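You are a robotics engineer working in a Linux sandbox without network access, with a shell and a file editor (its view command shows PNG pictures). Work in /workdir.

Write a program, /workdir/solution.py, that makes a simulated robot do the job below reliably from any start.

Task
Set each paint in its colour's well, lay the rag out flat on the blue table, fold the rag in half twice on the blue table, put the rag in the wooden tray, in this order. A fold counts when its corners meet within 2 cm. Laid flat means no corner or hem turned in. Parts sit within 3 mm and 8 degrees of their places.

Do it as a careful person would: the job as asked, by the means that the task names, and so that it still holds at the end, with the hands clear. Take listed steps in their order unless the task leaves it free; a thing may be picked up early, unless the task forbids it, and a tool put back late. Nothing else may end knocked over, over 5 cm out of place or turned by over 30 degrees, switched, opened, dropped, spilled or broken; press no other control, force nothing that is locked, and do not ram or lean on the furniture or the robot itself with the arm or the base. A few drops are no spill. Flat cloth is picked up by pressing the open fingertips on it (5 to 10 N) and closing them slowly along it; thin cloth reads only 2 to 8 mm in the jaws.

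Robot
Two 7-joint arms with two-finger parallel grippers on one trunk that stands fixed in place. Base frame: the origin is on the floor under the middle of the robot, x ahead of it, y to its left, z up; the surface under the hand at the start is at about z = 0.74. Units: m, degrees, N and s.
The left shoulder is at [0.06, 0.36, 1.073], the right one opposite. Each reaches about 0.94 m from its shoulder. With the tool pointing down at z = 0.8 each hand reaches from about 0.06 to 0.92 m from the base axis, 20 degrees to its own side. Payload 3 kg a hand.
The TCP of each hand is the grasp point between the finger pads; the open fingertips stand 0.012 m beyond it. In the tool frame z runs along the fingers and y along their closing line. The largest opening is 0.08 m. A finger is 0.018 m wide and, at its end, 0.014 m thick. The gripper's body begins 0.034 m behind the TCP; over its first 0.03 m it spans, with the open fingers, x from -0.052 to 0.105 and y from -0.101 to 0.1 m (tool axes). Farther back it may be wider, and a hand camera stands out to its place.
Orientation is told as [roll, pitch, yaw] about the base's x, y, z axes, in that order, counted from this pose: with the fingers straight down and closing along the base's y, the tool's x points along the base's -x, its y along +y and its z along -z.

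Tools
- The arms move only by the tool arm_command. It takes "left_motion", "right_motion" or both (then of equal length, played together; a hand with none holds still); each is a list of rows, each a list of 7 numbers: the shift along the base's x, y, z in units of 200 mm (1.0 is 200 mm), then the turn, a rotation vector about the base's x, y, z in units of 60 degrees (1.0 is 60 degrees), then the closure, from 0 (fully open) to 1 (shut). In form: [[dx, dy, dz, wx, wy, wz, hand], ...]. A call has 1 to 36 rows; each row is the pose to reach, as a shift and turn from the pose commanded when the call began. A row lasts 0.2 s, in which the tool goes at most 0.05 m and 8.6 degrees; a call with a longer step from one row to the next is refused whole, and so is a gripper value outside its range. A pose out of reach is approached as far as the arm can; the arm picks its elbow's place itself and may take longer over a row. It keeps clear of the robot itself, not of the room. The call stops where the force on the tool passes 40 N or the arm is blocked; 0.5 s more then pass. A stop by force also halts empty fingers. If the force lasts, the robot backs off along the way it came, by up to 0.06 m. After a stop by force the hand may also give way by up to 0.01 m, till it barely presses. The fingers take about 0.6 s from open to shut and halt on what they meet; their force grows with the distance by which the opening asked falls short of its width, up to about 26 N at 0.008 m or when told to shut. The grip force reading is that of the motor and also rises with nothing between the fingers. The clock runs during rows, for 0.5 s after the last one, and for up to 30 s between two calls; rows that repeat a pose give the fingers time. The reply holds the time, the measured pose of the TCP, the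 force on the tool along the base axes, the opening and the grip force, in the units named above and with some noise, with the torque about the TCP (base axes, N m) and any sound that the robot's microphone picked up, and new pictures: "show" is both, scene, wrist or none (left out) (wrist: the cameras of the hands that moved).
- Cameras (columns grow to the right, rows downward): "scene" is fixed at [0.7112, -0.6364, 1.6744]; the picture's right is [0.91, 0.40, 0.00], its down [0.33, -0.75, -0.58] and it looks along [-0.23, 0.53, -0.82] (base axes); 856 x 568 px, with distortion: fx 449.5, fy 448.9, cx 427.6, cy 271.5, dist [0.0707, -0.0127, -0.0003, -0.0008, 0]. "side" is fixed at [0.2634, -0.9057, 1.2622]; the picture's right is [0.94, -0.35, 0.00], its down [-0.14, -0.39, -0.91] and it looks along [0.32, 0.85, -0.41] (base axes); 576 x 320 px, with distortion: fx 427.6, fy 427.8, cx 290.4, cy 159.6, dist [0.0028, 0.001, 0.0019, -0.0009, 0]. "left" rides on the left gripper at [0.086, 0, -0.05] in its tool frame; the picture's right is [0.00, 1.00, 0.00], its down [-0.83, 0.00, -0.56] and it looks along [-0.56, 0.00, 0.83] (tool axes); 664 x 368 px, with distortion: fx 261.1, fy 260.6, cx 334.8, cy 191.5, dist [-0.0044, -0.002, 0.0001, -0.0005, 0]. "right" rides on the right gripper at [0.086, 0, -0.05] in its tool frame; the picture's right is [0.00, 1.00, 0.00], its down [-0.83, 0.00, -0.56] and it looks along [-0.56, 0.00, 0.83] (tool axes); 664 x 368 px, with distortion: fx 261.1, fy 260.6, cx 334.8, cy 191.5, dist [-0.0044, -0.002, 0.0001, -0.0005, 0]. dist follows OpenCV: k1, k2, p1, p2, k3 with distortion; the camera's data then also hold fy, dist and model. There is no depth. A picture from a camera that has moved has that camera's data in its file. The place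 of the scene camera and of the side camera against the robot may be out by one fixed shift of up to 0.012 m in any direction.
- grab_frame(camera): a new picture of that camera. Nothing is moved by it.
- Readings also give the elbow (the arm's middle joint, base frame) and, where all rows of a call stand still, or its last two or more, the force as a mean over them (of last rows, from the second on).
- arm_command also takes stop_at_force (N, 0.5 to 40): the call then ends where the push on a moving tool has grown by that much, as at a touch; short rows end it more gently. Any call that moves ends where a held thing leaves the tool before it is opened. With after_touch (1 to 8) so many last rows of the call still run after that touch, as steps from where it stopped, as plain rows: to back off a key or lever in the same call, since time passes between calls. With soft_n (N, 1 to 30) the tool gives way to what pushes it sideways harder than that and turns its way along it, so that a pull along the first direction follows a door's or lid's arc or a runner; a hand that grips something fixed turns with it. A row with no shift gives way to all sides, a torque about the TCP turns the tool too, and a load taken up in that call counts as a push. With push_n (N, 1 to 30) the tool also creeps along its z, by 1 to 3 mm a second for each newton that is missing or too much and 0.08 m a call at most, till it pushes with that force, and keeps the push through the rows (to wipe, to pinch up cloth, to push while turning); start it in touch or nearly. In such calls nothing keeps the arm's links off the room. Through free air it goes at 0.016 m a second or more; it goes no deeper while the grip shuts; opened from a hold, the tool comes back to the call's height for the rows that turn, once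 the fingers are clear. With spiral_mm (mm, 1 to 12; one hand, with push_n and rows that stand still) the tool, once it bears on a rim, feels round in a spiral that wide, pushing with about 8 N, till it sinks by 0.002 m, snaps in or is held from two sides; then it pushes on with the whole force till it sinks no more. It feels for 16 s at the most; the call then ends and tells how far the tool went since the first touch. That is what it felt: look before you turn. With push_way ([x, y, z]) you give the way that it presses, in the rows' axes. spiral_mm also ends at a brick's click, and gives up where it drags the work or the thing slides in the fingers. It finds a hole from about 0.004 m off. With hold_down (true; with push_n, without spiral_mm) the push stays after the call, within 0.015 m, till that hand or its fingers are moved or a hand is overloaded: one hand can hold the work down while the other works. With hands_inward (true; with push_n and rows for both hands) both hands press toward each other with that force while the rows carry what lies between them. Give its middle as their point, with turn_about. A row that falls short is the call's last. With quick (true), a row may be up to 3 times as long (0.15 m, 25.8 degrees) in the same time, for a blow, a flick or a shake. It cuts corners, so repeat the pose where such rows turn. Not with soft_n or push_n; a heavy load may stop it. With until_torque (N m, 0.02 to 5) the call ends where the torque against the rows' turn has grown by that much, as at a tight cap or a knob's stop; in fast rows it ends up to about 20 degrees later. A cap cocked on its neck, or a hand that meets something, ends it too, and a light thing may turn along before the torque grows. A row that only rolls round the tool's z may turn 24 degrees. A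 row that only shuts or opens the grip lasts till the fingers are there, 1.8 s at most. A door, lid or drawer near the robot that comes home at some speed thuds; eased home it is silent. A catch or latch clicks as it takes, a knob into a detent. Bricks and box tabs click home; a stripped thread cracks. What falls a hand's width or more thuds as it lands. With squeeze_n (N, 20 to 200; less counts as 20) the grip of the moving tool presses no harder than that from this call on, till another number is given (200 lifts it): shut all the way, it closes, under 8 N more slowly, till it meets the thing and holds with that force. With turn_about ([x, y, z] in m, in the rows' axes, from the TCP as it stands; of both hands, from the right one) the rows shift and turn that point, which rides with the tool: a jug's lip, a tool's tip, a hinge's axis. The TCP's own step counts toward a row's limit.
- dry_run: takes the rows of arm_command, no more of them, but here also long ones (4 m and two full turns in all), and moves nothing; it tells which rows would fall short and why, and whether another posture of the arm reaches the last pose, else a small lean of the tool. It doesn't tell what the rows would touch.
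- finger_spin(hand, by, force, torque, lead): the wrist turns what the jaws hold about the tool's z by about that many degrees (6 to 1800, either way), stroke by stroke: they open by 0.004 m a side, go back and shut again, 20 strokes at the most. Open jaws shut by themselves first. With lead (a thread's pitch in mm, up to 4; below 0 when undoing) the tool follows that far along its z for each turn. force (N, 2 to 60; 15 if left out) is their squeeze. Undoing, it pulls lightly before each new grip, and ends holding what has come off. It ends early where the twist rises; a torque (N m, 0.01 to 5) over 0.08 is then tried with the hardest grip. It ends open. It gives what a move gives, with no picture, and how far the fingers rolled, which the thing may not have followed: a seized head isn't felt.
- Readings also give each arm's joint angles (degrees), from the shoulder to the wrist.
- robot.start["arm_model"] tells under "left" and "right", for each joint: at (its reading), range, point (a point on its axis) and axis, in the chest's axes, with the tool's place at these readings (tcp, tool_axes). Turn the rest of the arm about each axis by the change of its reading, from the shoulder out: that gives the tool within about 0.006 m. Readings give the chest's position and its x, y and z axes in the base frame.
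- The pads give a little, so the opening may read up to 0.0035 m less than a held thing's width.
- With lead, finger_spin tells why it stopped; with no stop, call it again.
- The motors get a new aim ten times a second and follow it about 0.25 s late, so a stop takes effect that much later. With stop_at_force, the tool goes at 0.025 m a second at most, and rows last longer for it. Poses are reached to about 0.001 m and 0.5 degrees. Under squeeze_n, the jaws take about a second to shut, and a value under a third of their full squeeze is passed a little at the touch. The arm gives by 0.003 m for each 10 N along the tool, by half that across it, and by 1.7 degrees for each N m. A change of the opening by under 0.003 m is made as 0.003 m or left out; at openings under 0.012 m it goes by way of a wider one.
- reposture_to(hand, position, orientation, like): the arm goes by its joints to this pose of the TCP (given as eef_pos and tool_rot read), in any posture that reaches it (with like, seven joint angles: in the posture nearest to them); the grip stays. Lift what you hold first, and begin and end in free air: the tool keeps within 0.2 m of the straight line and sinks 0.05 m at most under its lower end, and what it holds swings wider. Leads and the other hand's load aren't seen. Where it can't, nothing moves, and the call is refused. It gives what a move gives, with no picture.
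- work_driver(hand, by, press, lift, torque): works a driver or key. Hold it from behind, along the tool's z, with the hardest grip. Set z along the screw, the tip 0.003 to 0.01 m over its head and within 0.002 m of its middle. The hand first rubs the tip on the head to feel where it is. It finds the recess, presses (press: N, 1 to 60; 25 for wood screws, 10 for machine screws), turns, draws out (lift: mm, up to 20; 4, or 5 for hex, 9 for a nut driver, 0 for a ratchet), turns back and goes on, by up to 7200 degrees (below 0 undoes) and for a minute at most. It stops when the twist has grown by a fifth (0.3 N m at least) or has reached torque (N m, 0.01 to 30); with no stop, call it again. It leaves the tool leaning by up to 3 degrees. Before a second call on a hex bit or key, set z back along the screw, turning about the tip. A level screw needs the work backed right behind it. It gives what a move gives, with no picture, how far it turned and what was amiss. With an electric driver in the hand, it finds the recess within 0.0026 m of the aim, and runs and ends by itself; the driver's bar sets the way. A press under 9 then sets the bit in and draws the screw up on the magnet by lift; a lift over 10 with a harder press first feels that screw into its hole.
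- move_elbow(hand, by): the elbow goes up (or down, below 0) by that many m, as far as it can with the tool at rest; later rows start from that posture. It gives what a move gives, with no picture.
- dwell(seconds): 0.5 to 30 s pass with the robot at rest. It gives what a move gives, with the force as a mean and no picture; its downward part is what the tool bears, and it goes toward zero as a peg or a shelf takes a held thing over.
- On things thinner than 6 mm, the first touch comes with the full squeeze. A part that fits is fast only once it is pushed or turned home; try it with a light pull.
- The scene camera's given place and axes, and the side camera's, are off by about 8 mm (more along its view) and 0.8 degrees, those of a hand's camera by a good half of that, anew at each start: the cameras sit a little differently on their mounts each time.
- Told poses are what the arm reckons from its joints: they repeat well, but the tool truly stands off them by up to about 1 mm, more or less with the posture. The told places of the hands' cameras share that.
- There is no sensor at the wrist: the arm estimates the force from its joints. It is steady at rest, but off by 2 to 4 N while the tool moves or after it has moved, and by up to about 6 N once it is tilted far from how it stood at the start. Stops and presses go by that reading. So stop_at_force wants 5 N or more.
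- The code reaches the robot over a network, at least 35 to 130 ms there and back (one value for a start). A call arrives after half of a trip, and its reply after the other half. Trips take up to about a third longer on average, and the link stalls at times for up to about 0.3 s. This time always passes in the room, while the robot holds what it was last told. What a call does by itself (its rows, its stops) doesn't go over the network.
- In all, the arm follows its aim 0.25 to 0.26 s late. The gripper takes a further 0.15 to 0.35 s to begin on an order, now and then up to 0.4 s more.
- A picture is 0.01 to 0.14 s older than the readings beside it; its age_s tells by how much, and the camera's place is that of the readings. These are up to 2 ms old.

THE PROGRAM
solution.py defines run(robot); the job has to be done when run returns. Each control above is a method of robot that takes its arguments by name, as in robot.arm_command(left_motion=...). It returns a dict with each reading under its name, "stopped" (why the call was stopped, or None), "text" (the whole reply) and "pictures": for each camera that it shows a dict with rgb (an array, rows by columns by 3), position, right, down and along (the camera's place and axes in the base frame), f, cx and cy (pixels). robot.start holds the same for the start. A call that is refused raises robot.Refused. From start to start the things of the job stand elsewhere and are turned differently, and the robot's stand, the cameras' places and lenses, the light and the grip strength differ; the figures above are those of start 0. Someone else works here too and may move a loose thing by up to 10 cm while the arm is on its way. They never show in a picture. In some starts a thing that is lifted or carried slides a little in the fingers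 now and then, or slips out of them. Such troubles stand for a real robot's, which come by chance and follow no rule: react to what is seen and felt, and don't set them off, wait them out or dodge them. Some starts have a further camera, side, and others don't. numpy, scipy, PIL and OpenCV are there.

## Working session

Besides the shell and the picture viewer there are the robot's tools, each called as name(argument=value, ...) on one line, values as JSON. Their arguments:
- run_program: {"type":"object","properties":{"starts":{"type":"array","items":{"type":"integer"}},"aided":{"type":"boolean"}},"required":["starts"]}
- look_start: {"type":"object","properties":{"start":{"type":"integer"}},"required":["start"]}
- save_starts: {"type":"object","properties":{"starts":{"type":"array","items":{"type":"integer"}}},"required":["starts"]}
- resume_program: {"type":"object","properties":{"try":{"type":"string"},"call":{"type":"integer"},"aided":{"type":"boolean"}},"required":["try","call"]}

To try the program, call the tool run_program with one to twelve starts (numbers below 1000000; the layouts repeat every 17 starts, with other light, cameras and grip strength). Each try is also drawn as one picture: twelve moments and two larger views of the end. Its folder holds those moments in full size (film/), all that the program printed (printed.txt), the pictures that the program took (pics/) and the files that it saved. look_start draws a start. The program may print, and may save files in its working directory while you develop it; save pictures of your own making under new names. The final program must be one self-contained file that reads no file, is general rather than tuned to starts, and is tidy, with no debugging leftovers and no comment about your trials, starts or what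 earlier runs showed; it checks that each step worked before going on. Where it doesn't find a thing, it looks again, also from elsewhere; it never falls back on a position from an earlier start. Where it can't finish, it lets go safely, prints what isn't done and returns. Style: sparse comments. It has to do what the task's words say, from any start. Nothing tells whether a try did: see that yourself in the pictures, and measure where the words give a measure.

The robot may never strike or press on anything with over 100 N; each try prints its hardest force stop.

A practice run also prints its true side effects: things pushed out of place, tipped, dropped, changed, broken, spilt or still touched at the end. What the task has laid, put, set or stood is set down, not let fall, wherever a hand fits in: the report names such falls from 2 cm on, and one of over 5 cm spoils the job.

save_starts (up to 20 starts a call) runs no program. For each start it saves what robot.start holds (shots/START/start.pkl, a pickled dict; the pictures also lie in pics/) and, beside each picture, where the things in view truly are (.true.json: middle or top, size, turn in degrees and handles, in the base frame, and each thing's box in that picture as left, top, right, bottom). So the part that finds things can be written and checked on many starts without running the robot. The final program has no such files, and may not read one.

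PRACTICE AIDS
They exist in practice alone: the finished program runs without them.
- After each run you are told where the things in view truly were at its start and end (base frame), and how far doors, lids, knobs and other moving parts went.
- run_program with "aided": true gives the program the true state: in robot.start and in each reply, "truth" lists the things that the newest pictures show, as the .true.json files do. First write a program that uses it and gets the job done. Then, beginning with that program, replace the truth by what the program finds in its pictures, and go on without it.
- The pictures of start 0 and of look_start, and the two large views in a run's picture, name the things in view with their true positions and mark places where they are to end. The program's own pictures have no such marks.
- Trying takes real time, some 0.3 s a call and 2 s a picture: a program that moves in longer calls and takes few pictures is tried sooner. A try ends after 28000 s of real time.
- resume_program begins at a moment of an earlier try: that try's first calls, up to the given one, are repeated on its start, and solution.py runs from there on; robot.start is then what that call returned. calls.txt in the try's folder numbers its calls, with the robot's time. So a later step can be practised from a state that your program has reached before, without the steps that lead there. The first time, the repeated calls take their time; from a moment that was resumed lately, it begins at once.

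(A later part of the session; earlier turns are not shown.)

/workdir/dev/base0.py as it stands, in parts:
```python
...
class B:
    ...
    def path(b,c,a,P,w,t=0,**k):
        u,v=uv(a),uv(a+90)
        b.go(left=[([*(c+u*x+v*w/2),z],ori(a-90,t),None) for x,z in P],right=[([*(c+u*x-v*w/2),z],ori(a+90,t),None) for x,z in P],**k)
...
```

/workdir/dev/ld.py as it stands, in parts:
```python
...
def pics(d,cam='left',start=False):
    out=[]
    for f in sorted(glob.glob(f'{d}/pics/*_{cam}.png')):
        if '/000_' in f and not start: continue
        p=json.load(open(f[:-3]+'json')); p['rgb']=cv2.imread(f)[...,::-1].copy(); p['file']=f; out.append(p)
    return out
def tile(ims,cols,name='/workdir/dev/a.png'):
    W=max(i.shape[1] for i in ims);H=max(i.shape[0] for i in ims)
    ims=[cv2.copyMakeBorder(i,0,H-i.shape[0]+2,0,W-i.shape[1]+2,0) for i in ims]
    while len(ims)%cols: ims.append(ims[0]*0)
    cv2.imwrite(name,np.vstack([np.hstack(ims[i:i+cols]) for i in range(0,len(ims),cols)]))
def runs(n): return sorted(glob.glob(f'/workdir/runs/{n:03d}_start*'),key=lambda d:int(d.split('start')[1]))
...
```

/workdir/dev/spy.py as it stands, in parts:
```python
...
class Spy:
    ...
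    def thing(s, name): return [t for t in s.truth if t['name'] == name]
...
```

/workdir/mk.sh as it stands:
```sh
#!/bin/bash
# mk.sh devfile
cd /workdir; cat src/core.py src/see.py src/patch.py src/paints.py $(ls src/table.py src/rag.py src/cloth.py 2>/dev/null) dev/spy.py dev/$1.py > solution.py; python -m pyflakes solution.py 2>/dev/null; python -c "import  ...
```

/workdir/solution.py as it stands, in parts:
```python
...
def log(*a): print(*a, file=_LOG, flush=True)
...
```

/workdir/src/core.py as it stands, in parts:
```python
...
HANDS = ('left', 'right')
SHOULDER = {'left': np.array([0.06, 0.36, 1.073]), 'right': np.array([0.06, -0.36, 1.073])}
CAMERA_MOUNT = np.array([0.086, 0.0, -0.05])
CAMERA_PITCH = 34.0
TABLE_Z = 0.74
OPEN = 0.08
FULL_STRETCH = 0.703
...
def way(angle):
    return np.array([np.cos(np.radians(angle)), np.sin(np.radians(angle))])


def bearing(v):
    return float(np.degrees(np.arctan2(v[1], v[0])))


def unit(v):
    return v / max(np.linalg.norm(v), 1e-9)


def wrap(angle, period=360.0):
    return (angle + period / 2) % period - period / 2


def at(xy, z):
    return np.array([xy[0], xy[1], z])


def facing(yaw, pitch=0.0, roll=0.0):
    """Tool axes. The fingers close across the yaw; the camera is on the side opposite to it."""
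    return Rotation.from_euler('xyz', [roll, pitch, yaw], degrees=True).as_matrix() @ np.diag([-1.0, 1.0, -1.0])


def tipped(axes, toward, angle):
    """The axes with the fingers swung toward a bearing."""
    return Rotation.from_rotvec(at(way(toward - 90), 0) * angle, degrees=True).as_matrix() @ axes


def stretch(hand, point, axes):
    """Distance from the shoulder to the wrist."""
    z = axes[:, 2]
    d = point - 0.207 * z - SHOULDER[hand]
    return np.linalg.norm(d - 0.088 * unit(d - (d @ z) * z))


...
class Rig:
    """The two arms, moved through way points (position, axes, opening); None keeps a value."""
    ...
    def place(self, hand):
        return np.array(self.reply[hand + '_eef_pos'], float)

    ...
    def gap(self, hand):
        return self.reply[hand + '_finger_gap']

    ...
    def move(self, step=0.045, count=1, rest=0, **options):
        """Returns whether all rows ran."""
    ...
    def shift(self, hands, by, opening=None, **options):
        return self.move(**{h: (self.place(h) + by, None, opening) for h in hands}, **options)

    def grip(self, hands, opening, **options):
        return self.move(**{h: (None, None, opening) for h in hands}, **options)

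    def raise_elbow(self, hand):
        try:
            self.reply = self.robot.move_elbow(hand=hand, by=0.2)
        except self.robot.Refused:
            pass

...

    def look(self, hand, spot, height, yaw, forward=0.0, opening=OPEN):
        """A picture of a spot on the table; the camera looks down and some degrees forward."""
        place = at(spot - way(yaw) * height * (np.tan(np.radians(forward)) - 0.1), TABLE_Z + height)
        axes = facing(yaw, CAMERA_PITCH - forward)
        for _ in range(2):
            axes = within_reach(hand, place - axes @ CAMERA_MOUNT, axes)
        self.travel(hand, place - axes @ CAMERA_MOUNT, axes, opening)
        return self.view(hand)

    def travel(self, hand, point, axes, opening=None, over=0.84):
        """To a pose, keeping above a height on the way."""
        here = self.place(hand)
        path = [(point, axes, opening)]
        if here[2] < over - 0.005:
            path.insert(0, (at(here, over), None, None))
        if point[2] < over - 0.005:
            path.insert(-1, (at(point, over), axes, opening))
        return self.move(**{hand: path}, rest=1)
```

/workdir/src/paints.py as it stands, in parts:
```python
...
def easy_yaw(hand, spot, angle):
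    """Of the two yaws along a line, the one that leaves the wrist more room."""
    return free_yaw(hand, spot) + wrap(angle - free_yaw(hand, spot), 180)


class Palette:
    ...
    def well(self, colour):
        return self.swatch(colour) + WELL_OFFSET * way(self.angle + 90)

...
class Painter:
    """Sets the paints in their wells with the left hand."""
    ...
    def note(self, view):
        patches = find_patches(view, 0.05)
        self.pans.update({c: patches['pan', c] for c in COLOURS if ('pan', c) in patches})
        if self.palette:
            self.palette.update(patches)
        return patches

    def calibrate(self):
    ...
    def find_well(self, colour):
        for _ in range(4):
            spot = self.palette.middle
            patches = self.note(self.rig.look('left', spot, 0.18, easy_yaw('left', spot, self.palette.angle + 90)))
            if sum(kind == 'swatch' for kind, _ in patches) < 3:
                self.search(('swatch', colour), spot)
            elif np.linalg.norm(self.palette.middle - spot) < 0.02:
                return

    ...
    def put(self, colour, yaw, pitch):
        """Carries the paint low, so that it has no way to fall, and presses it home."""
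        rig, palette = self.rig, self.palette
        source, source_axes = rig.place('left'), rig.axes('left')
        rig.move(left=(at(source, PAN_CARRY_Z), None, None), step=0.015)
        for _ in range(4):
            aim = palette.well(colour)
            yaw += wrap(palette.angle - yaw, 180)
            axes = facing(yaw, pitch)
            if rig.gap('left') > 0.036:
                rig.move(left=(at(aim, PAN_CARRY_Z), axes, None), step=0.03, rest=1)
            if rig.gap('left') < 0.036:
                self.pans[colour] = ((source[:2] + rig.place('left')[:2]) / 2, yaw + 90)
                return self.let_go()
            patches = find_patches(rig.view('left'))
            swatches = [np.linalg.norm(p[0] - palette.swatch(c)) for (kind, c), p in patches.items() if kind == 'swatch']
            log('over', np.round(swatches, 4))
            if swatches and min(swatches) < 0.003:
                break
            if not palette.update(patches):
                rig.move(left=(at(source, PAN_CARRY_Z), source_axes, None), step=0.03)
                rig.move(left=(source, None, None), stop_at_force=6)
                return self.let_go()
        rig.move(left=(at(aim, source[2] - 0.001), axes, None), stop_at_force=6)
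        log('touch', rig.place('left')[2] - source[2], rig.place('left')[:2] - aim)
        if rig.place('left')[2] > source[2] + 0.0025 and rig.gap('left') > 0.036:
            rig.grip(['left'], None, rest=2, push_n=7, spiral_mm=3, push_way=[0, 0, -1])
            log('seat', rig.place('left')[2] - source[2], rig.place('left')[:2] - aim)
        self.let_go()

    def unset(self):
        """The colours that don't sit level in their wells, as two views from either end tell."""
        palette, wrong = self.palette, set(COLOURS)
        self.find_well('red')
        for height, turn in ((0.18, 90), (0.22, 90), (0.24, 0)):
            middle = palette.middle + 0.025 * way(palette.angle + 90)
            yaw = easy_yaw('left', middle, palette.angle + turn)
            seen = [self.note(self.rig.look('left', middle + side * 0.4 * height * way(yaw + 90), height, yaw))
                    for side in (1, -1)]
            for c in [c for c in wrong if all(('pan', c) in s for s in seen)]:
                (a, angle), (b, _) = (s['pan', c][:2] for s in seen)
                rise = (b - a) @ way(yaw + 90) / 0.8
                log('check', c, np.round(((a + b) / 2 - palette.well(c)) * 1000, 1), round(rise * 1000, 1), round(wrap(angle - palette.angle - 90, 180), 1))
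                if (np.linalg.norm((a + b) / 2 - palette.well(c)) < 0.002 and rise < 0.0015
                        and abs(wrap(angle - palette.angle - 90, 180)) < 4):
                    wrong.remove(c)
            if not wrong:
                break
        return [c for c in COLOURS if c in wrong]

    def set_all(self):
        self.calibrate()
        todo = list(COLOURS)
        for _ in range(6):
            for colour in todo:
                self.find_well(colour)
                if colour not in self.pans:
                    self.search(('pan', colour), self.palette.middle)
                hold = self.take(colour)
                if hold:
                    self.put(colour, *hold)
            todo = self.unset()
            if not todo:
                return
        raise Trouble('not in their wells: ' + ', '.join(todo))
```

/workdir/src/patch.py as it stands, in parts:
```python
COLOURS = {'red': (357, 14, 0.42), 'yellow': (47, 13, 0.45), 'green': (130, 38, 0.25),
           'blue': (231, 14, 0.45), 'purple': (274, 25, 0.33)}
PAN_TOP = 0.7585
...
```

View /workdir/dev/a.png

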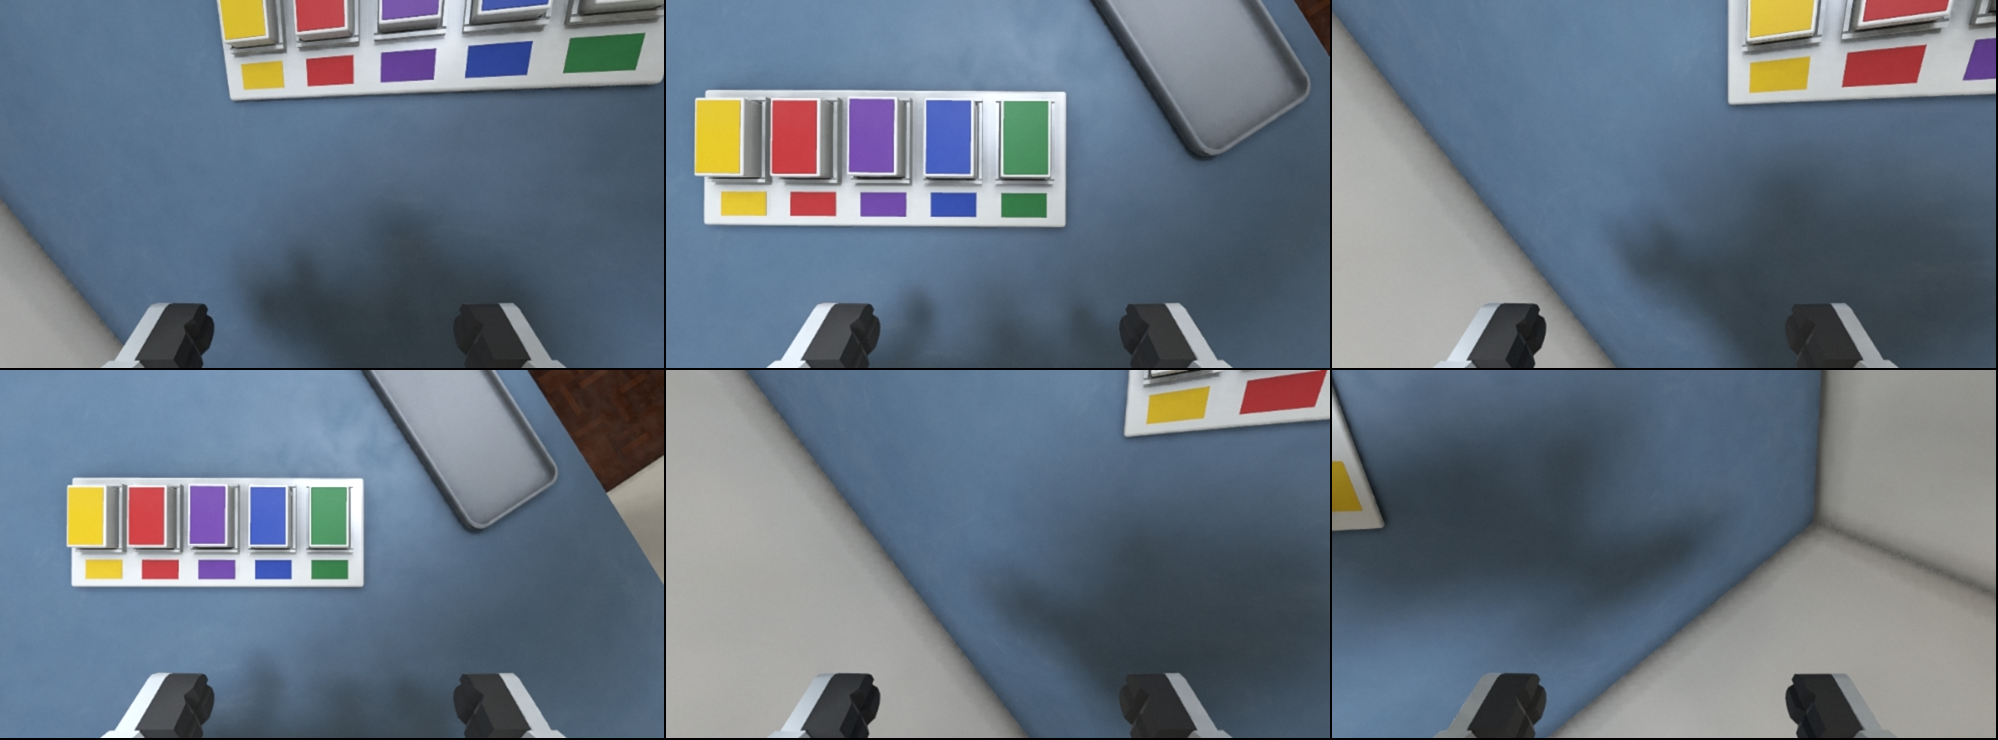

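```bash
cd /workdir && python - <<'EOF'
s=open('src/core.py').read()
a=s.index("    def look(self"); b=s.index("    def travel(self")
s=s[:a]+'''    def look(self, hand, spot, height, yaw, forward=0.0, opening=OPEN):
        """A picture of a spot on the table; the camera looks down and some degrees forward."""
        for lean in range(45):
            axes = tipped(facing(yaw, CAMERA_PITCH - forward), bearing(spot - SHOULDER[hand][:2]), lean)
            sight = axes @ SIGHT
            point = at(spot, TABLE_Z) + sight * height / sight[2] - axes @ CAMERA_MOUNT
            if stretch(hand, point, axes) < FULL_STRETCH:
                break
        self.travel(hand, point, axes, opening)
        return self.view(hand)

'''+s[b:]
s=s.replace("CAMERA_PITCH = 34.0\n","CAMERA_PITCH = 34.0\nSIGHT = np.array([-0.47, 0.0, 0.88])\n")
open('src/core.py','w').write(s)
s=open('src/paints.py').read()
a=s.index("    def unset(self"); b=s.index("    def set_all(self")
s=s[:a]+'''    def unset(self):
        """The colours that don't sit down in their wells, as views from several sides tell."""
        palette, sights, seated = self.palette, {c: [] for c in COLOURS}, {}
        self.find_well('red')
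        middle = palette.middle + 0.025 * way(palette.angle + 90)
        for side, forward, turn in ((0.075, 0, 90), (-0.075, 0, 90), (0, 30, 90), (0, 25, 0), (0, -15, 90)):
            yaw = easy_yaw('left', middle, palette.angle + turn)
            view = self.rig.look('left', middle + side * way(yaw + 90), 0.19, yaw, forward)
            for (kind, c), (spot, angle, *_) in self.note(view).items():
                if kind == 'pan' and c not in seated:
                    sights[c].append(np.r_[spot, (view.origin[:2] - spot) / (view.origin[2] - PAN_TOP)])
                    spots, slopes = np.hsplit(np.array(sights[c]) - np.mean(sights[c], 0), 2)
                    if (slopes ** 2).sum() > 0.12:
                        rise = -(spots * slopes).sum() / (slopes ** 2).sum()
                        off = np.mean(sights[c], 0) @ np.r_[np.eye(2), rise * np.eye(2)] - palette.well(c)
                        log('check', c, np.round(off * 1000, 1), round(rise * 1000, 1), round(wrap(angle - palette.angle - 90, 180), 1))
                        seated[c] = (np.linalg.norm(off) < 0.0025 and rise < 0.002
                                     and abs(wrap(angle - palette.angle - 90, 180)) < 5)
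            if len(seated) == len(COLOURS):
                break
        return [c for c in COLOURS if not seated.get(c)]

'''+s[b:]
s=s.replace('''        if rig.place('left')[2] > source[2] + 0.0025 and rig.gap('left') > 0.036:
            rig.grip(['left'], None, rest=2, push_n=7, spiral_mm=3, push_way=[0, 0, -1])
            log(''','''        for feel in ({}, {'spiral_mm': 2}):
            if rig.place('left')[2] > source[2] + 0.0025 and rig.gap('left') > 0.036:
                rig.grip(['left'], None, rest=4, push_n=9, push_way=[0, 0, -1], **feel)
            log(''').replace("for _ in range(6):\n            for colour in todo","for _ in range(4):\n            for colour in todo")
open('src/paints.py','w').write(s)
EOF
python - <<'EOF'
import sys; sys.path.insert(0,'/workdir')
from dev.ld import *
ims=[]
for d in runs(32)[:12]:
    P=pics(d); ims.append(P[1]['rgb'][...,::-1])
tile(ims,3)
EOF
```

```text
(no output)
```

View /workdir/dev/a.png

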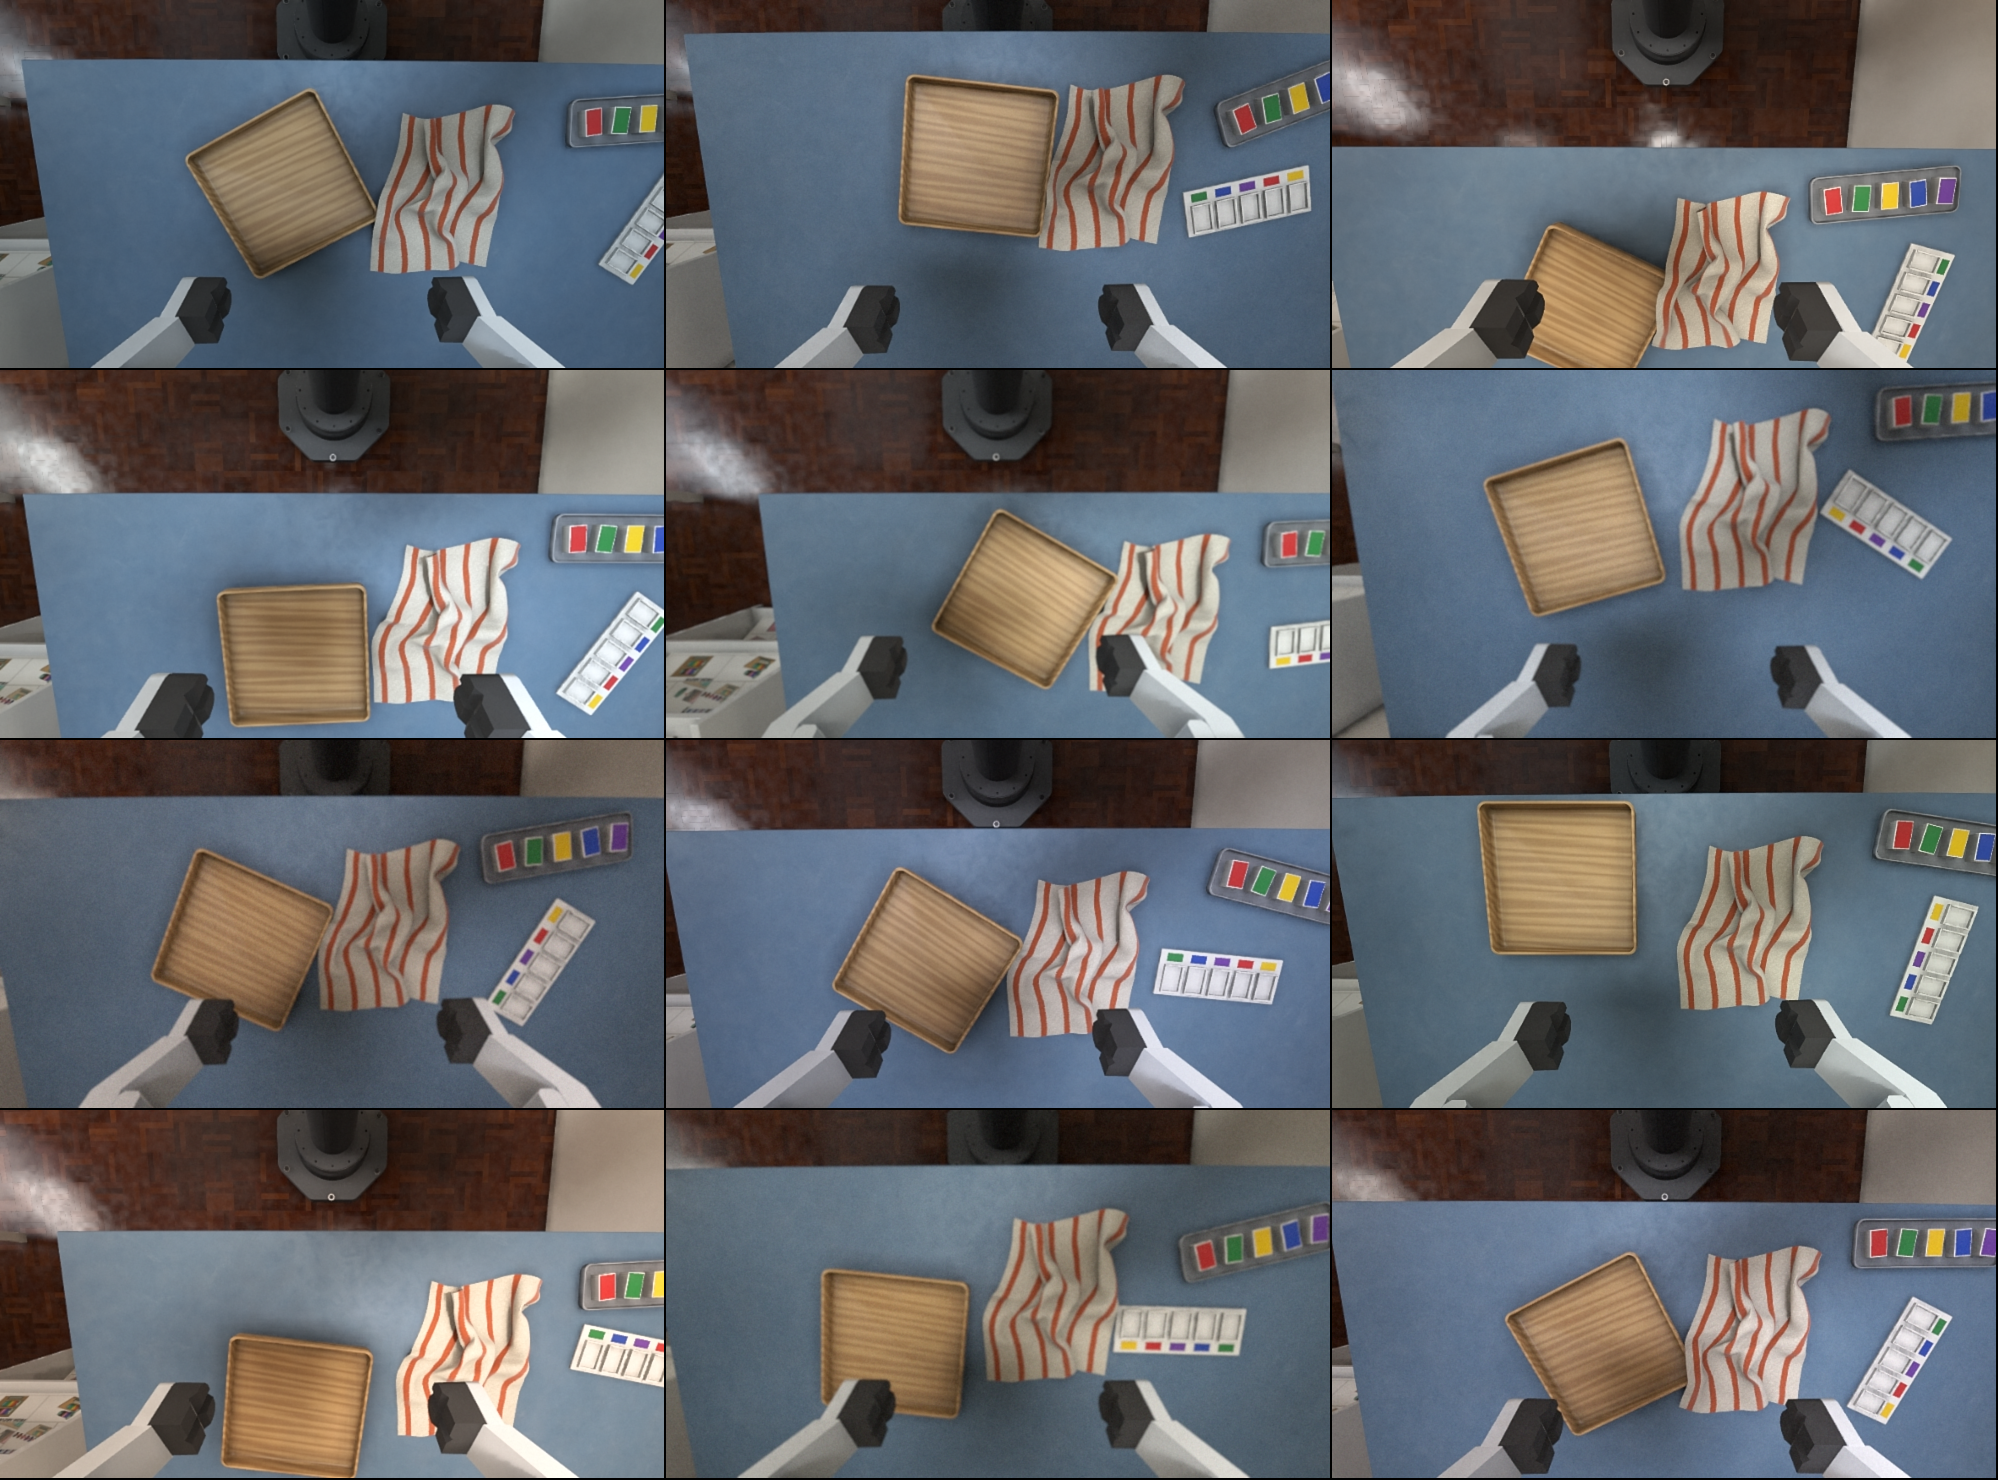

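```bash
cd /workdir && for n in 005 008; do echo "#### $n"; sed -n '/^def run/,$p' runs/${n}_start10/solution.py; done; cat dev/e6a.py | head -40; grep -E "RAG|UV" runs/008_start10/log.txt | cut -c1-200 | tail -5;  grep -hE "^UV" runs/02[5789]_start10/log.txt runs/030_start10/log.txt | cut -c1-150
```

```text
#### 005
def run(robot):
    b=B(robot); b.pic('left')
    def rag(): return np.array(b.thing('rag')[0]['own_corners'])[:,:2]
    def fold(L,Rr,op,tilt,half,name,lay):
        d=L-Rr; w=np.linalg.norm(d); d/=w; yaw=np.degrees(np.arctan2(d[1],d[0]))-90
        RL,RR=ori(yaw-90,-tilt),ori(yaw+90,-tilt)
        b.go(left=([*(L+d*.03),0.88],RL,0.5),right=([*(Rr-d*.03),0.88],RR,0.5))
        b.pinch({'left':(L,RL),'right':(Rr,RR)},op=op)
        b.pic('left',name+'a');b.pic('right',name+'b')
        n=np.array([d[1],-d[0]])
        def path(P,**k): b.go(left=[([*(L+n*s),z],None,None) for s,z in P],right=[([*(Rr+n*s),z],None,None) for s,z in P],**k)
        path([(0,0.755+half)],step=0.02,hold=3)
        b.pic('left',name+'c');b.pic('side',name+'d')
        path([(lay*s,0.757+z*half) for s,z in ((0.25,0.85),(0.7,0.45),(1.0,0.12),(1.15,0.02))],step=0.02,hold=2)
        b.pic('left',name+'e')
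        b.go(left=(None,None,0.7),right=(None,None,0.7),n=1,hold=1)
        b.go(left=(b.cmd['left'][0]+[0,0,.07],None,None),right=(b.cmd['right'][0]+[0,0,.07],None,None),step=0.015)
        b.pic('left',name+'f');b.pic('right',name+'g')
        b.go(right=([0.45,-0.3,1.0],None,None),left=([0.45,0.25,1.0],None,None))
        b.look(rag().mean(0),0.3,0,name+'h')
    c=rag()
    L=(c[0]+c[3])/2;Rr=(c[1]+c[2])/2;d=(L-Rr)/np.linalg.norm(L-Rr)
    fold(L-d*0.016,Rr+d*0.016,0.04,0,0.15,'f',0.15)
#### 008
def run(robot):
    b=B(robot); c=b.cs()
    L=c[3]+[-0.018,-0.012]; Rr=c[2]+[-0.018,0.012]
    b.go(left=([*L,0.88],ori(-90),0.5),right=([*Rr,0.88],ori(90),0.5))
    b.pinch({'left':(L,ori(-90)),'right':(Rr,ori(90))},op=0.044)
    b.pic('left','g1');b.pic('right','g2')
    w=np.linalg.norm(L-Rr); y=0.03
    def path(P,w,**k): b.go(left=[([x,y+w/2,z],None,None) for x,z in P],right=[([x,y-w/2,z],None,None) for x,z in P],**k)
    path([(0.62,0.85),(0.5,1.0),(0.38,1.08)],w-0.005,hold=5)
    path([(0.38,1.08)],w,hold=3)
    b.pic('left','h1');b.pic('side','h2')
    path([(0.38,1.05),(0.47,0.94),(0.60,0.82),(0.67,0.775),(0.70,0.758)],w,step=0.025,hold=2)
    b.pic('left','l1')
    b.go(left=(None,None,0.4),right=(None,None,0.4),n=1,hold=1)
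    b.pic('left','l2');b.pic('right','l3')
    b.rel([0,0,.08],step=0.02);b.pic('left','l4');b.pic('right','l5')
    b.go(right=([0.45,-0.3,1.0],None,0),left=([0.45,0.25,1.0],None,0))
    b.look([0.56,0.05],0.33,0,'flat')
    c=b.cs()
    L=(c[0]+c[3])/2;Rr=(c[1]+c[2])/2;d=(L-Rr)/np.linalg.norm(L-Rr); L=L-d*0.014;Rr=Rr+d*0.014
    yaw=np.degrees(np.arctan2(d[1],d[0]))-90; RL,RR=ori(yaw-90),ori(yaw+90)
    b.go(left=([*L,0.88],RL,0.5),right=([*Rr,0.88],RR,0.5))
    b.pinch({'left':(L,RL),'right':(Rr,RR)},op=0.044)
    b.pic('left','fa');b.pic('right','fb')
    def path(P,**k): b.go(left=[([L[0]+s,L[1],z],None,None) for s,z in P],right=[([Rr[0]+s,Rr[1],z],None,None) for s,z in P],**k)
    path([(0,0.92)],step=0.02,hold=3);b.pic('left','fc');b.pic('right','fd')
    path([(-0.1,0.92),(-0.06,0.885),(0.0,0.825),(0.05,0.775),(0.07,0.759)],step=0.02,hold=2)
    b.go(left=(None,None,0.5),right=(None,None,0.5),n=1,hold=1)
    b.rel([0,0,.08],step=0.02)
    b.go(right=([0.45,-0.3,1.0],None,0),left=([0.45,0.25,1.0],None,0))
    b.look([0.54,0.05],0.28,0,'fold')
def run(robot):
    b=B(robot); b.pic('left')
    def rag(): return np.array(b.thing('rag')[0]['own_corners'])[:,:2]
    def fold(L,Rr,op,tilt,half,name,lay):
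        d=L-Rr; w=np.linalg.norm(d); d/=w; yaw=np.degrees(np.arctan2(d[1],d[0]))-90
        RL,RR=ori(yaw-90,-tilt),ori(yaw+90,-tilt)
        b.go(left=([*(L+d*.03),0.88],RL,0.5),right=([*(Rr-d*.03),0.88],RR,0.5))
        b.pinch({'left':(L,RL),'right':(Rr,RR)},op=op)
        b.pic('left',name+'a');b.pic('right',name+'b')
        n=np.array([d[1],-d[0]])
        def path(P,**k): b.go(left=[([*(L+n*s),z],None,None) for s,z in P],right=[([*(Rr+n*s),z],None,None) for s,z in P],**k)
        path([(0,0.765+half)],step=0.02,hold=3)
        b.pic('left',name+'c');b.pic('side',name+'d')
        path([(lay*s-0.1,0.757+z*half) for s,z in ((0,1.07),(0.25,0.85),(0.7,0.45),(1.0,0.12),(1.15,0.02))],step=0.02,hold=2)
        b.pic('left',name+'e')
        b.go(left=(None,None,0.7),right=(None,None,0.7),n=1,hold=1)
        b.go(left=(b.cmd['left'][0]+[0,0,.07],None,None),right=(b.cmd['right'][0]+[0,0,.07],None,None),step=0.015)
        b.pic('left',name+'f');b.pic('right',name+'g')
        b.go(right=([0.45,-0.3,1.0],None,None),left=([0.45,0.25,1.0],None,None))
        b.go(left=(None,None,0),n=1);b.look(rag().mean(0)+[0.07,0],0.3,0,name+'h')
    c=rag()
    L=(c[0]+c[3])/2-[0.012,0];Rr=(c[1]+c[2])/2;d=(L-Rr)/np.linalg.norm(L-Rr)
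    fold(L-d*0.016,Rr+d*0.016,0.045,0,0.15,'f',0.15)

RAG fa [[0.459, 0.209, 0.747], [0.429, -0.103, 0.742], [0.699, -0.133, 0.741], [0.713, 0.186, 0.741]] 0.758 0.87 {'centre': [0.574, 0.035, 0.743]}
RAG fb [[0.459, 0.209, 0.747], [0.429, -0.103, 0.742], [0.699, -0.133, 0.741], [0.713, 0.186, 0.741]] 0.758 0.87 {'centre': [0.574, 0.035, 0.743]}
RAG fc [[0.577, 0.203, 0.788], [0.562, -0.108, 0.77], [0.56, -0.129, 0.765], [0.574, 0.188, 0.771]] 0.919 0.11 {'centre': [0.564, 0.034, 0.839]}
RAG fd [[0.58, 0.203, 0.789], [0.565, -0.108, 0.77], [0.563, -0.129, 0.764], [0.57, 0.188, 0.771]] 0.919 0.11 {'centre': [0.565, 0.034, 0.839]}
RAG fold [[0.514, 0.206, 0.746], [0.495, -0.105, 0.745], [0.495, -0.128, 0.743], [0.497, 0.187, 0.748]] 0.759 0.52 {'centre': [0.567, 0.035, 0.743]}
UV a u [ 162 -154 -163  155] v [ 1 -1  1 -1] z [7 4 1 4] max 324 0.056 0.0563
UV b u [ 162 -154 -163  154] v [ 2 -1  1  0] z [6 4 1 4] max 324 0.0778 0.08
UV c0 u [ 157 -149 -159  150] v [ 3 -2  0  1] z [7 4 1 4] max 315 0.0678 0.0678
UV c1 u [ 151 -143 -153  144] v [ 3 -2  0  1] z [6 4 1 4] max 304 0.057 0.0566
UV c2 u [ 146 -138 -148  138] v [ 3 -2 -1  1] z [6 4 1 4] max 294 0.0458 0.0454
UV c3 u [ 140 -132 -142  133] v [ 3 -2 -1  1] z [6 4 1 4] max 282 0.0346 0.0346
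UV c4 u [ 135 -127 -137  131] v [ 2 -1  0 -1] z [6 4 1 3] max 272 0.0234 0.023
UV c5 u [ 131 -120 -134  129] v [ 3  0 -1 -1] z [3 4 2 1] max 264 0.0122 0.0144
UV d u [ 125 -118 -135  130] v [ 8  1 -2 -2] z [7 3 3 1] max 264 0.0048 0.0064
UV e u [  1 -11 -14   6] v [  6  -4  -9 -18] z [40 39 17 21] max 31 0.0045 0.0038
UV c u [ 141 -130 -140  133] v [ 2 -3 -2  1] z [6 4 1 4] max 280 0.033 0.0326
UV c2 u [ 141 -130 -140  133] v [ 1 -3 -2  1] z [6 4 1 4] max 281 0.0326 0.0323
UV d u [ 127 -117 -127  126] v [8 5 6 5] z [2 3 1 1] max 253 0.0048 0.0102
UV e u [18 -4  0  6] v [ -4  -1   1 -28] z [51 50 38 50] max 31 0.0042 0.0096
UV f u [-107 -129 -125 -117] v [68 69 72 44] z [31 29 18 30] max 31 0.0042 0.0099
UV g u [ -5 -37 -43 -19] v [100  82  85  76] z [1 6 2 1] max 40 0.0045 0.0099
UV h u [ -5 -38 -43 -19] v [101  83  87  77] z [1 6 2 1] max 40 0.0563 0.0563
UV Ac u [-125 -133  141  153] v [ 164 -150 -166  154] z [8 1 1 1] max 424 0.025 0.0253
UV Ad u [-137 -122  153  135] v [ 156 -158 -151  165] z [7 1 1 1] max 422 0.0026 0.0026
UV Af u [-115 -124 -103 -107] v [ 153 -158 -151  162] z [14 36  1 12] max 321 0.0026 0.0026
UV Ag u [-56 -35 -25 -53] v [ 155 -156 -146  166] z [10 16  1  3] max 323 0.0026 0.0026
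UV Ah u [-56 -35 -25 -53] v [ 155 -156 -146  166] z [10 16  1  2] max 322 0.0557 0.0557
UV Bc u [ 140 -129 -123  152] v [68 73 77 66] z [11  8  1  5] max 281 0.0339 0.0342
UV Bd u [ 125 -121 -118  146] v [77 68 73 70] z [10  6  1  5] max 266 0.0045 0.0048
UV Bf u [-124 -137 -113 -128] v [73 66 85 68] z [26 30 31  2] max 36 0.0038 0.0048
UV Bg u [-27 -39 -34 -41] v [ 84  74 109  60] z [1 8 1 1] max 49 0.0042 0.0051
UV Bh u [-26 -37 -32 -40] v [ 85  76 111  62] z [1 9 1 1] max 49 0.056 0.056
UV Ac u [-139  138  139 -139] v [-155 -153  162  158] z [7 1 1 1] max 422 0.023 0.023
UV Ad u [-141  140  124 -112] v [-152 -146  166  162] z [7 1 1 1] max 414 0.0032 0.0026
UV Af u [-152 -151 -141 -173] v [-149 -131  170  148] z [29 31 56 50] max 320 0.0032 0.0026
UV Ag u [-69 -52 -37 -45] v [-147 -132  175  163] z [8 9 9 4] max 323 0.0032 0.0026
UV Ah u [-69 -51 -37 -45] v [-147 -132  175  163] z [8 9 8 4] max 323 0.04 0.0394
UV Bc u [-143 -127  163  150] v [88 71 76 84] z [8 9 8 3] max 306 0.0413 0.0406
UV Bd u [-127 -114  156  138] v [100  81  83  92] z [ 6 10  7  2] max 283 0.0038 0.0
UV Bf u [-144 -123   24    2] v [-28 -35 105  95] z [ 5 10  9  3] max 214 0.0038 0.0
UV Bg u [-145 -124   24    2] v [-28 -35 105  95] z [ 5 10  9  3] max 215 0.0038 0.0
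UV Bh u [-144 -122   24    2] v [-28 -34 106  96] z [ 8 10  8  3] max 214 0.0397 0.04
```

```bash
cd /workdir && cat > dev/x.py <<'EOF'

START = int(_os.getcwd().split('start')[-1])
class X:
    def __init__(s, robot):
        s.r = Spy(robot); s.rig = Rig(s.r); s.r.grab_frame(camera='scene')
        t = s.r.thing('blue table')[0]['top']; s.x0 = t[0] - 0.34; s.cy = t[1]
    def cs(s, name=None, o=np.zeros(2), a=0):
        s.r.grab_frame(camera='scene'); t = s.r.thing('rag')[0]; c = np.array(t['own_corners']); s.out = np.array(t['corners'])[:, :2]
        if name:
            d = c[:, :2] - o; D = lambda i, j: int(1000 * np.linalg.norm(c[i] - c[j]))
            log('UV', name, 'u', np.round(d @ way(a) * 1000).astype(int), 'v', np.round(d @ way(a + 90) * 1000).astype(int), 'z', np.round(c[:, 2] * 1000 - 740).astype(int),
                'p', D(0, 1), D(3, 2), 'max', max(D(i, j) for i in range(4) for j in range(4)), 'open', t['lies_open'], 'top', round(t['top_z'] * 1000 - 740), 'gap', s.rig.gap('left'), s.rig.gap('right'))
        return c[:, :2]
    def pics(s): s.rig.view('left'); s.rig.view('right')
    def away(s, h='right'):
        s.rig.travel(h, np.array([0.45, -0.42 if h == 'right' else 0.42, 1.0]), facing(60 if h == 'right' else -60))
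    def top(s, spot, h=0.33, yaw=-20):
        s.away(); return s.rig.look('left', spot, h, yaw)
    def park(s):
        rig = s.rig; t = s.r.thing('cloth tray')[0]; c = np.array(t['top'][:2]); out = -90 + wrap(t['yaw'] + 90, 90); s.home = (c, out)
        s.slide(c, out, np.array([max(s.x0 + 0.2, 0.5), s.cy - 0.69 + 0.13]), -90)
    def slide(s, c, out, c2, out2):
        rig = s.rig; p = c + 0.116 * way(out)
        rig.travel('right', at(p, 0.80), facing(out + 90), 0.04)
        rig.move(right=(at(p, 0.766), facing(out + 90), None), stop_at_force=8)
        rig.grip(['right'], 0, rest=2, squeeze_n=60)
        rig.move(right=(at(c2 + 0.116 * way(out2), 0.767), facing(out2 + 90), None), step=0.025, rest=1)
        rig.grip(['right'], 0.035, rest=1); rig.shift(['right'], [0, 0, 0.08])
    def form(s, c, a, w, P, t=0, g=None, **k):
        u, v = way(a), way(a + 90); T = lambda r: Rotation.from_rotvec(at(v, 0) * r, degrees=True).as_matrix()
        return s.rig.move(**{h: [(at(c + u * p[0] + k_ * v * w / 2, p[1]), T(p[2] if len(p) > 2 else 0) @ facing(a - k_ * 90, t), g) for p in P] for h, k_ in (('left', 1), ('right', -1))}, **k)
    def down(s, L, R, op, t=0, push=7, aL=None, aR=None):
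        rig = s.rig; a = bearing(L - R) - 90; v = way(a + 90)
        aL = a if aL is None else aL; aR = a if aR is None else aR
        pts = {'left': (L, facing(aL - 90, t), 1), 'right': (R, facing(aR + 90, t), -1)}
        for h in HANDS:
            if rig.place(h)[2] < 0.84: rig.move(**{h: (at(rig.place(h), 0.86), None, None)})
        rig.move(**{h: [(at(p + k * 0.07 * v, 0.88), ax, op)] for h, (p, ax, k) in pts.items()})
        for h in HANDS: rig.raise_elbow(h)
        rig.move(**{h: [(at(p, 0.81), ax, op), (at(p, 0.772), ax, op)] for h, (p, ax, k) in pts.items()}, rest=1)
        for h, (p, ax, k) in pts.items(): rig.move(**{h: (at(p, 0.745), ax, None)}, stop_at_force=6)
        rig.shift(HANDS, [1e-5, 0, 0], rest=1, push_n=push)
        return (L + R) / 2, a, np.linalg.norm(L - R)
    def corner_pinch(s, cl, cr, body, aL=None, aR=None, ins=0.018, side=0.012):
        rig = s.rig; v = unit(cl - cr); a = bearing(v) - 90
        aL = a if aL is None else aL; aR = a if aR is None else aR
        m, a, w = s.down(cl + body * ins * way(aL) - side * way(aL + 90), cr + body * ins * way(aR) + side * way(aR + 90), 0.044, aL=aL, aR=aR)
        s.pics()
        rig.shift(HANDS, [1e-5, 0, 0], 0.013, count=6, push_n=7)
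        rig.grip(HANDS, 0, rest=2, push_n=7, squeeze_n=40)
        s.pics()
        return m, a, w
    def hang(s, m, a, w, c, th, w2, z=1.09, t=0, body=1):
        P = []
        for f, zz, du in ((0.0, 0.80, 0.01), (0.1, 0.92, 0.06), (0.5, 1.03, 0.06), (1, z, 0)):
            aa = a + f * (th - a); ww = w + f * (w2 - w); cc = m + f * (c - m) + body * du * way(aa)
            P.append((cc, aa, ww, zz))
        s.rig.move(**{h: [(at(cc + k * way(aa + 90) * ww / 2, zz), facing(aa - k * 90, t), None) for cc, aa, ww, zz in P] for h, k in (('left', 1), ('right', -1))}, step=0.03, rest=3)
    def release(s, op=0.044, up=0.07):
        s.rig.grip(HANDS, op, count=2, rest=1); s.rig.shift(HANDS, [0, 0, up], step=0.02)
    def flatten(s, e, th, name, w2=0.278):
        c = s.cs(); m, a, w = s.corner_pinch(c[1], c[2], 1)
        s.hang(m, a, w, e + 0.36 * way(th), th, w2); s.cs(name + 'hang', e, th)
        s.form(e, th, w2, [(0.35, 1.07), (0.26, 0.96), (0.12, 0.83), (0.05, 0.78), (0.018, 0.758)], step=0.025, rest=1)
        s.release(); s.cs(name, e, th)
    def zfold(s, e, th, w2=0.278, out=0.17, off=0.018):
        c = s.cs(); m, a, w = s.corner_pinch(c[1], c[2], 1)
        s.hang(m, a, w, e - 0.04 * way(th), th, w2); s.cs('Zhang', e, th)
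        s.form(e, th, w2, [(-0.04, 1.075), (0.04, 1.02), (0.13, 0.955), (out, 0.91)], step=0.02, rest=1)
        c = s.cs('Zhalf', e, th); s.pics()
        e2 = (c[0] + c[3]) / 2; th2 = bearing(c[0] - c[3]) - 90
        s.form(e2, th2, w2, [(0.13, 0.885), (0.085, 0.84), (0.05, 0.795), (off + 0.01, 0.772)], step=0.02, rest=1)
        c = s.cs('Znear', e, th); s.pics()
        e2 = (c[0] + c[3]) / 2; th2 = bearing(c[0] - c[3]) - 90
        s.form(e2, th2, w2, [(off, 0.761)], step=0.02, rest=1); s.cs('Zdown', e, th)
        s.release(); s.cs('F1', e2, th2)
    def midfold(s, L, R, c0, th, op, stop, n, sgn=1, t=-12, lift=0.004, top=0.94, P=None, pull=0.0, roll=0, end=0.766):
        rig = s.rig; m, a, w = s.down(L, R, op, t, 8); s.cs(n + 'down', m, a)
        rig.shift(HANDS, [1e-5, 0, 0], stop, count=max(2, int((op - stop) / 0.005)), push_n=8); s.cs(n + 'gath', m, a)
        rig.shift(HANDS, [0, 0, lift + 0.005]); s.pics()
        rig.grip(HANDS, 0.013, count=4); rig.grip(HANDS, 0, rest=2, squeeze_n=40); s.cs(n + 'shut', m, a); s.pics()
        w += pull
        s.form(m, a, w, [(0, 0.83), (0, top)], t, step=0.02, rest=1)
        s.form(c0, th, w, [(-0.13 * sgn, top)], t, step=0.025, rest=4); s.cs(n + 'hang', c0, th); s.pics()
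        P = P or [(-0.125, 0.905, 0), (-0.05, 0.88, 0.5), (0.0, 0.85, 1), (0.045, 0.81, 1), (0.08, end, 1)]
        s.form(c0, th, w, [(sgn * u, z, -sgn * r * roll) for u, z, r in P], t, step=0.02, rest=1); s.cs(n + 'laid', c0, th); s.pics()
        s.release(0.035); return s.cs(n, c0, th)
EOF
cat > dev/q1.py <<'EOF'

def run(robot):
    x = X(robot); rig = x.rig; k = (START // 17) % 12
    rig.move(right=(np.array([0.4, -0.42, 1.0]), facing(60), None)); Painter(rig).calibrate()
    rig.look('left', np.array([x.x0 + 0.25, x.cy - 0.15]), 0.42, -20); x.away('left')
    x.park()
    th = 70; e = np.array([max(x.x0 + 0.18, 0.5), x.cy - 0.31])
    x.flatten(e, th, 'flat1'); x.top(e + 0.16 * way(th))
    if k % 2: x.flatten(e, th, 'flat2'); x.top(e + 0.16 * way(th))
    if k < 8: x.zfold(e + 0.08 * way(th), th)
    else:
        c = x.cs(); A, B = (c[0] + c[1]) / 2, (c[2] + c[3]) / 2; v = unit(A - B)
        x.midfold(A - 0.011 * v, B + 0.011 * v, e + 0.16 * way(th), th, 0.06, 0.024, 'F1', t=0)
    x.top(e + 0.16 * way(th))
    c = x.cs(); S = c.mean(0); u = unit(c[2] + c[3] - c[0] - c[1]); a = bearing(u); v = way(a + 90)
    W = np.sort((x.out - S) @ v)[2:].mean(); log('W', W)
    op, stop = [(0.06, 0.034), (0.06, 0.026), (0.08, 0.036)][k % 3]
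    du = -0.01
    x.midfold(S + (W - 0.016) * v + du * u, S + 0.014 * v + du * u, e + 0.16 * way(th), 0, op, stop, 'F2')
    x.top(e + 0.16 * way(th), 0.25)
EOF
sed -i 's#dev/spy.py dev/$1.py#dev/spy.py dev/x.py dev/$1.py#' mk.sh; ./mk.sh q1; python -c "print([10+17*i for i in range(12)])"
```

```text
[10, 27, 44, 61, 78, 95, 112, 129, 146, 163, 180, 197]
```

run_program(starts=[10,27,44,61,78,95,146,163,180], aided=true)

```text
start 10: the simulator could not run this start; take another

start 27: the simulator could not run this start; take another

start 44: the simulator could not run this start; take another

start 61: the simulator could not run this start; take another

start 78: the simulator could not run this start; take another

start 95: the simulator could not run this start; take another

start 146: the simulator could not run this start; take another

start 163: the simulator could not run this start; take another

start 180: the simulator could not run this start; take another
```

```bash
cd /workdir; ls runs | tail -12; ls -la runs/035* | head -30; for d in runs/035*; do echo $d; tail -n 3 $d/log.txt | cut -c1-200; cat $d/printed.txt; done; free -m
```

```text
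034_start3
034_start6
034_start8
035_start10
035_start146
035_start163
035_start180
035_start27
035_start44
035_start61
035_start78
035_start95
runs/035_start10:
total 108
drwxr-xr-x  4 agent agent  4096 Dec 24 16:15 .
drwxr-xr-x 80 agent agent  4096 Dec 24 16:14 ..
drwxr-xr-x  2 agent agent  4096 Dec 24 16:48 .link
-rw-r--r--  1 agent agent  4612 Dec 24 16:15 log.txt
drwxr-xr-x  2 agent agent  4096 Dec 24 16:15 pics
-rw-r--r--  1 agent agent     0 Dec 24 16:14 printed.txt
-rw-r--r--  1 agent agent 33230 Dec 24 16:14 solution.py
-rw-r--r--  1 agent agent  1611 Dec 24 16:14 truth_1.json
-rw-r--r--  1 agent agent  1471 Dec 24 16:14 truth_10.json
-rw-r--r--  1 agent agent  1471 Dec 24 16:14 truth_12.json
-rw-r--r--  1 agent agent  1466 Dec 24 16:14 truth_14.json
-rw-r--r--  1 agent agent  1611 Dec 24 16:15 truth_22.json
-rw-r--r--  1 agent agent  1473 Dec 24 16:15 truth_30.json
-rw-r--r--  1 agent agent  1473 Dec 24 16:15 truth_31.json
-rw-r--r--  1 agent agent  1472 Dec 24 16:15 truth_34.json
-rw-r--r--  1 agent agent  1472 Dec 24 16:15 truth_35.json
-rw-r--r--  1 agent agent  1471 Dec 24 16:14 truth_4.json
-rw-r--r--  1 agent agent  1471 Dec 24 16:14 truth_6.json
-rw-r--r--  1 agent agent  1471 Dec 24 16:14 truth_8.json

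runs/035_start146:
total 108
drwxr-xr-x  4 agent agent  4096 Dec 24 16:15 .
drwxr-xr-x 80 agent agent  4096 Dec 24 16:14 ..
drwxr-xr-x  2 agent agent  4096 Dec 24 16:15 .link
-rw-r--r--  1 agent agent  4620 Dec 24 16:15 log.txt
drwxr-xr-x  2 agent agent  4096 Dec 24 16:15 pics
-rw-r--r--  1 agent agent     0 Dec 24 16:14 printed.txt
runs/035_start10
    r [0.7065, 0.1431, 0.7555] [-8.5, 8.1, 169.9] F=[-0.4, -1.8, 6.9] gap=0.0 gf=15.3 q=[29, 75, 18, 50, -22, 46, -124]
#34 pic left
#35 pic right
runs/035_start146
    r [0.7053, 0.1436, 0.756] [-8.9, 8.5, 169.8] F=[-1.7, -3.6, 8.1] gap=0.0 gf=23.1 q=[29, 74, 17, 52, -22, 45, -124]
#34 pic left
#35 pic right
runs/035_start163
    r [0.7061, 0.1432, 0.7559] [-9.3, 8.2, 169.7] F=[0.0, -2.8, 4.3] gap=0.0 gf=17.8 q=[35, 72, 5, 52, -6, 43, -130]
#34 pic left
#35 pic right
runs/035_start180
    r [0.7066, 0.1427, 0.7552] [-8.8, 7.8, 170.0] F=[-3.8, -3.0, 6.0] gap=0.0 gf=30.7 q=[29, 75, 17, 50, -21, 46, -125]
#34 pic left
#35 pic right
runs/035_start27
    r [0.7062, 0.1436, 0.7555] [-9.0, 8.2, 169.7] F=[-0.5, -1.3, 6.4] gap=0.0 gf=20.6 q=[30, 74, 15, 51, -20, 45, -125]
#34 pic left
#35 pic right
runs/035_start44
    r [0.7054, 0.1434, 0.7556] [-8.9, 8.2, 169.9] F=[-0.8, -1.4, 6.3] gap=0.0025 gf=2.4 q=[28, 74, 19, 51, -24, 45, -124]
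#34 pic left
#35 pic right
runs/035_start61
    r [0.7062, 0.1435, 0.7539] [-9.1, 8.5, 169.9] F=[-1.2, -1.8, 7.5] gap=0.0 gf=29.8 q=[29, 74, 16, 52, -20, 44, -125]
#34 pic left
#35 pic right
runs/035_start78
    r [0.7054, 0.1435, 0.7553] [-8.7, 8.2, 169.9] F=[-0.1, 0.5, 5.9] gap=0.0 gf=30.7 q=[34, 73, 8, 51, -10, 44, -129]
#34 pic left
#35 pic right
runs/035_start95
    r [0.7056, 0.1428, 0.7555] [-8.5, 7.9, 169.9] F=[-3.5, -3.2, 5.8] gap=0.0 gf=24.6 q=[27, 75, 21, 50, -26, 47, -123]
#34 pic left
#35 pic right
               total        used        free      shared  buff/cache   available
Mem:            3984         300        3761          13          92        3683
Swap:              0           0           0
```

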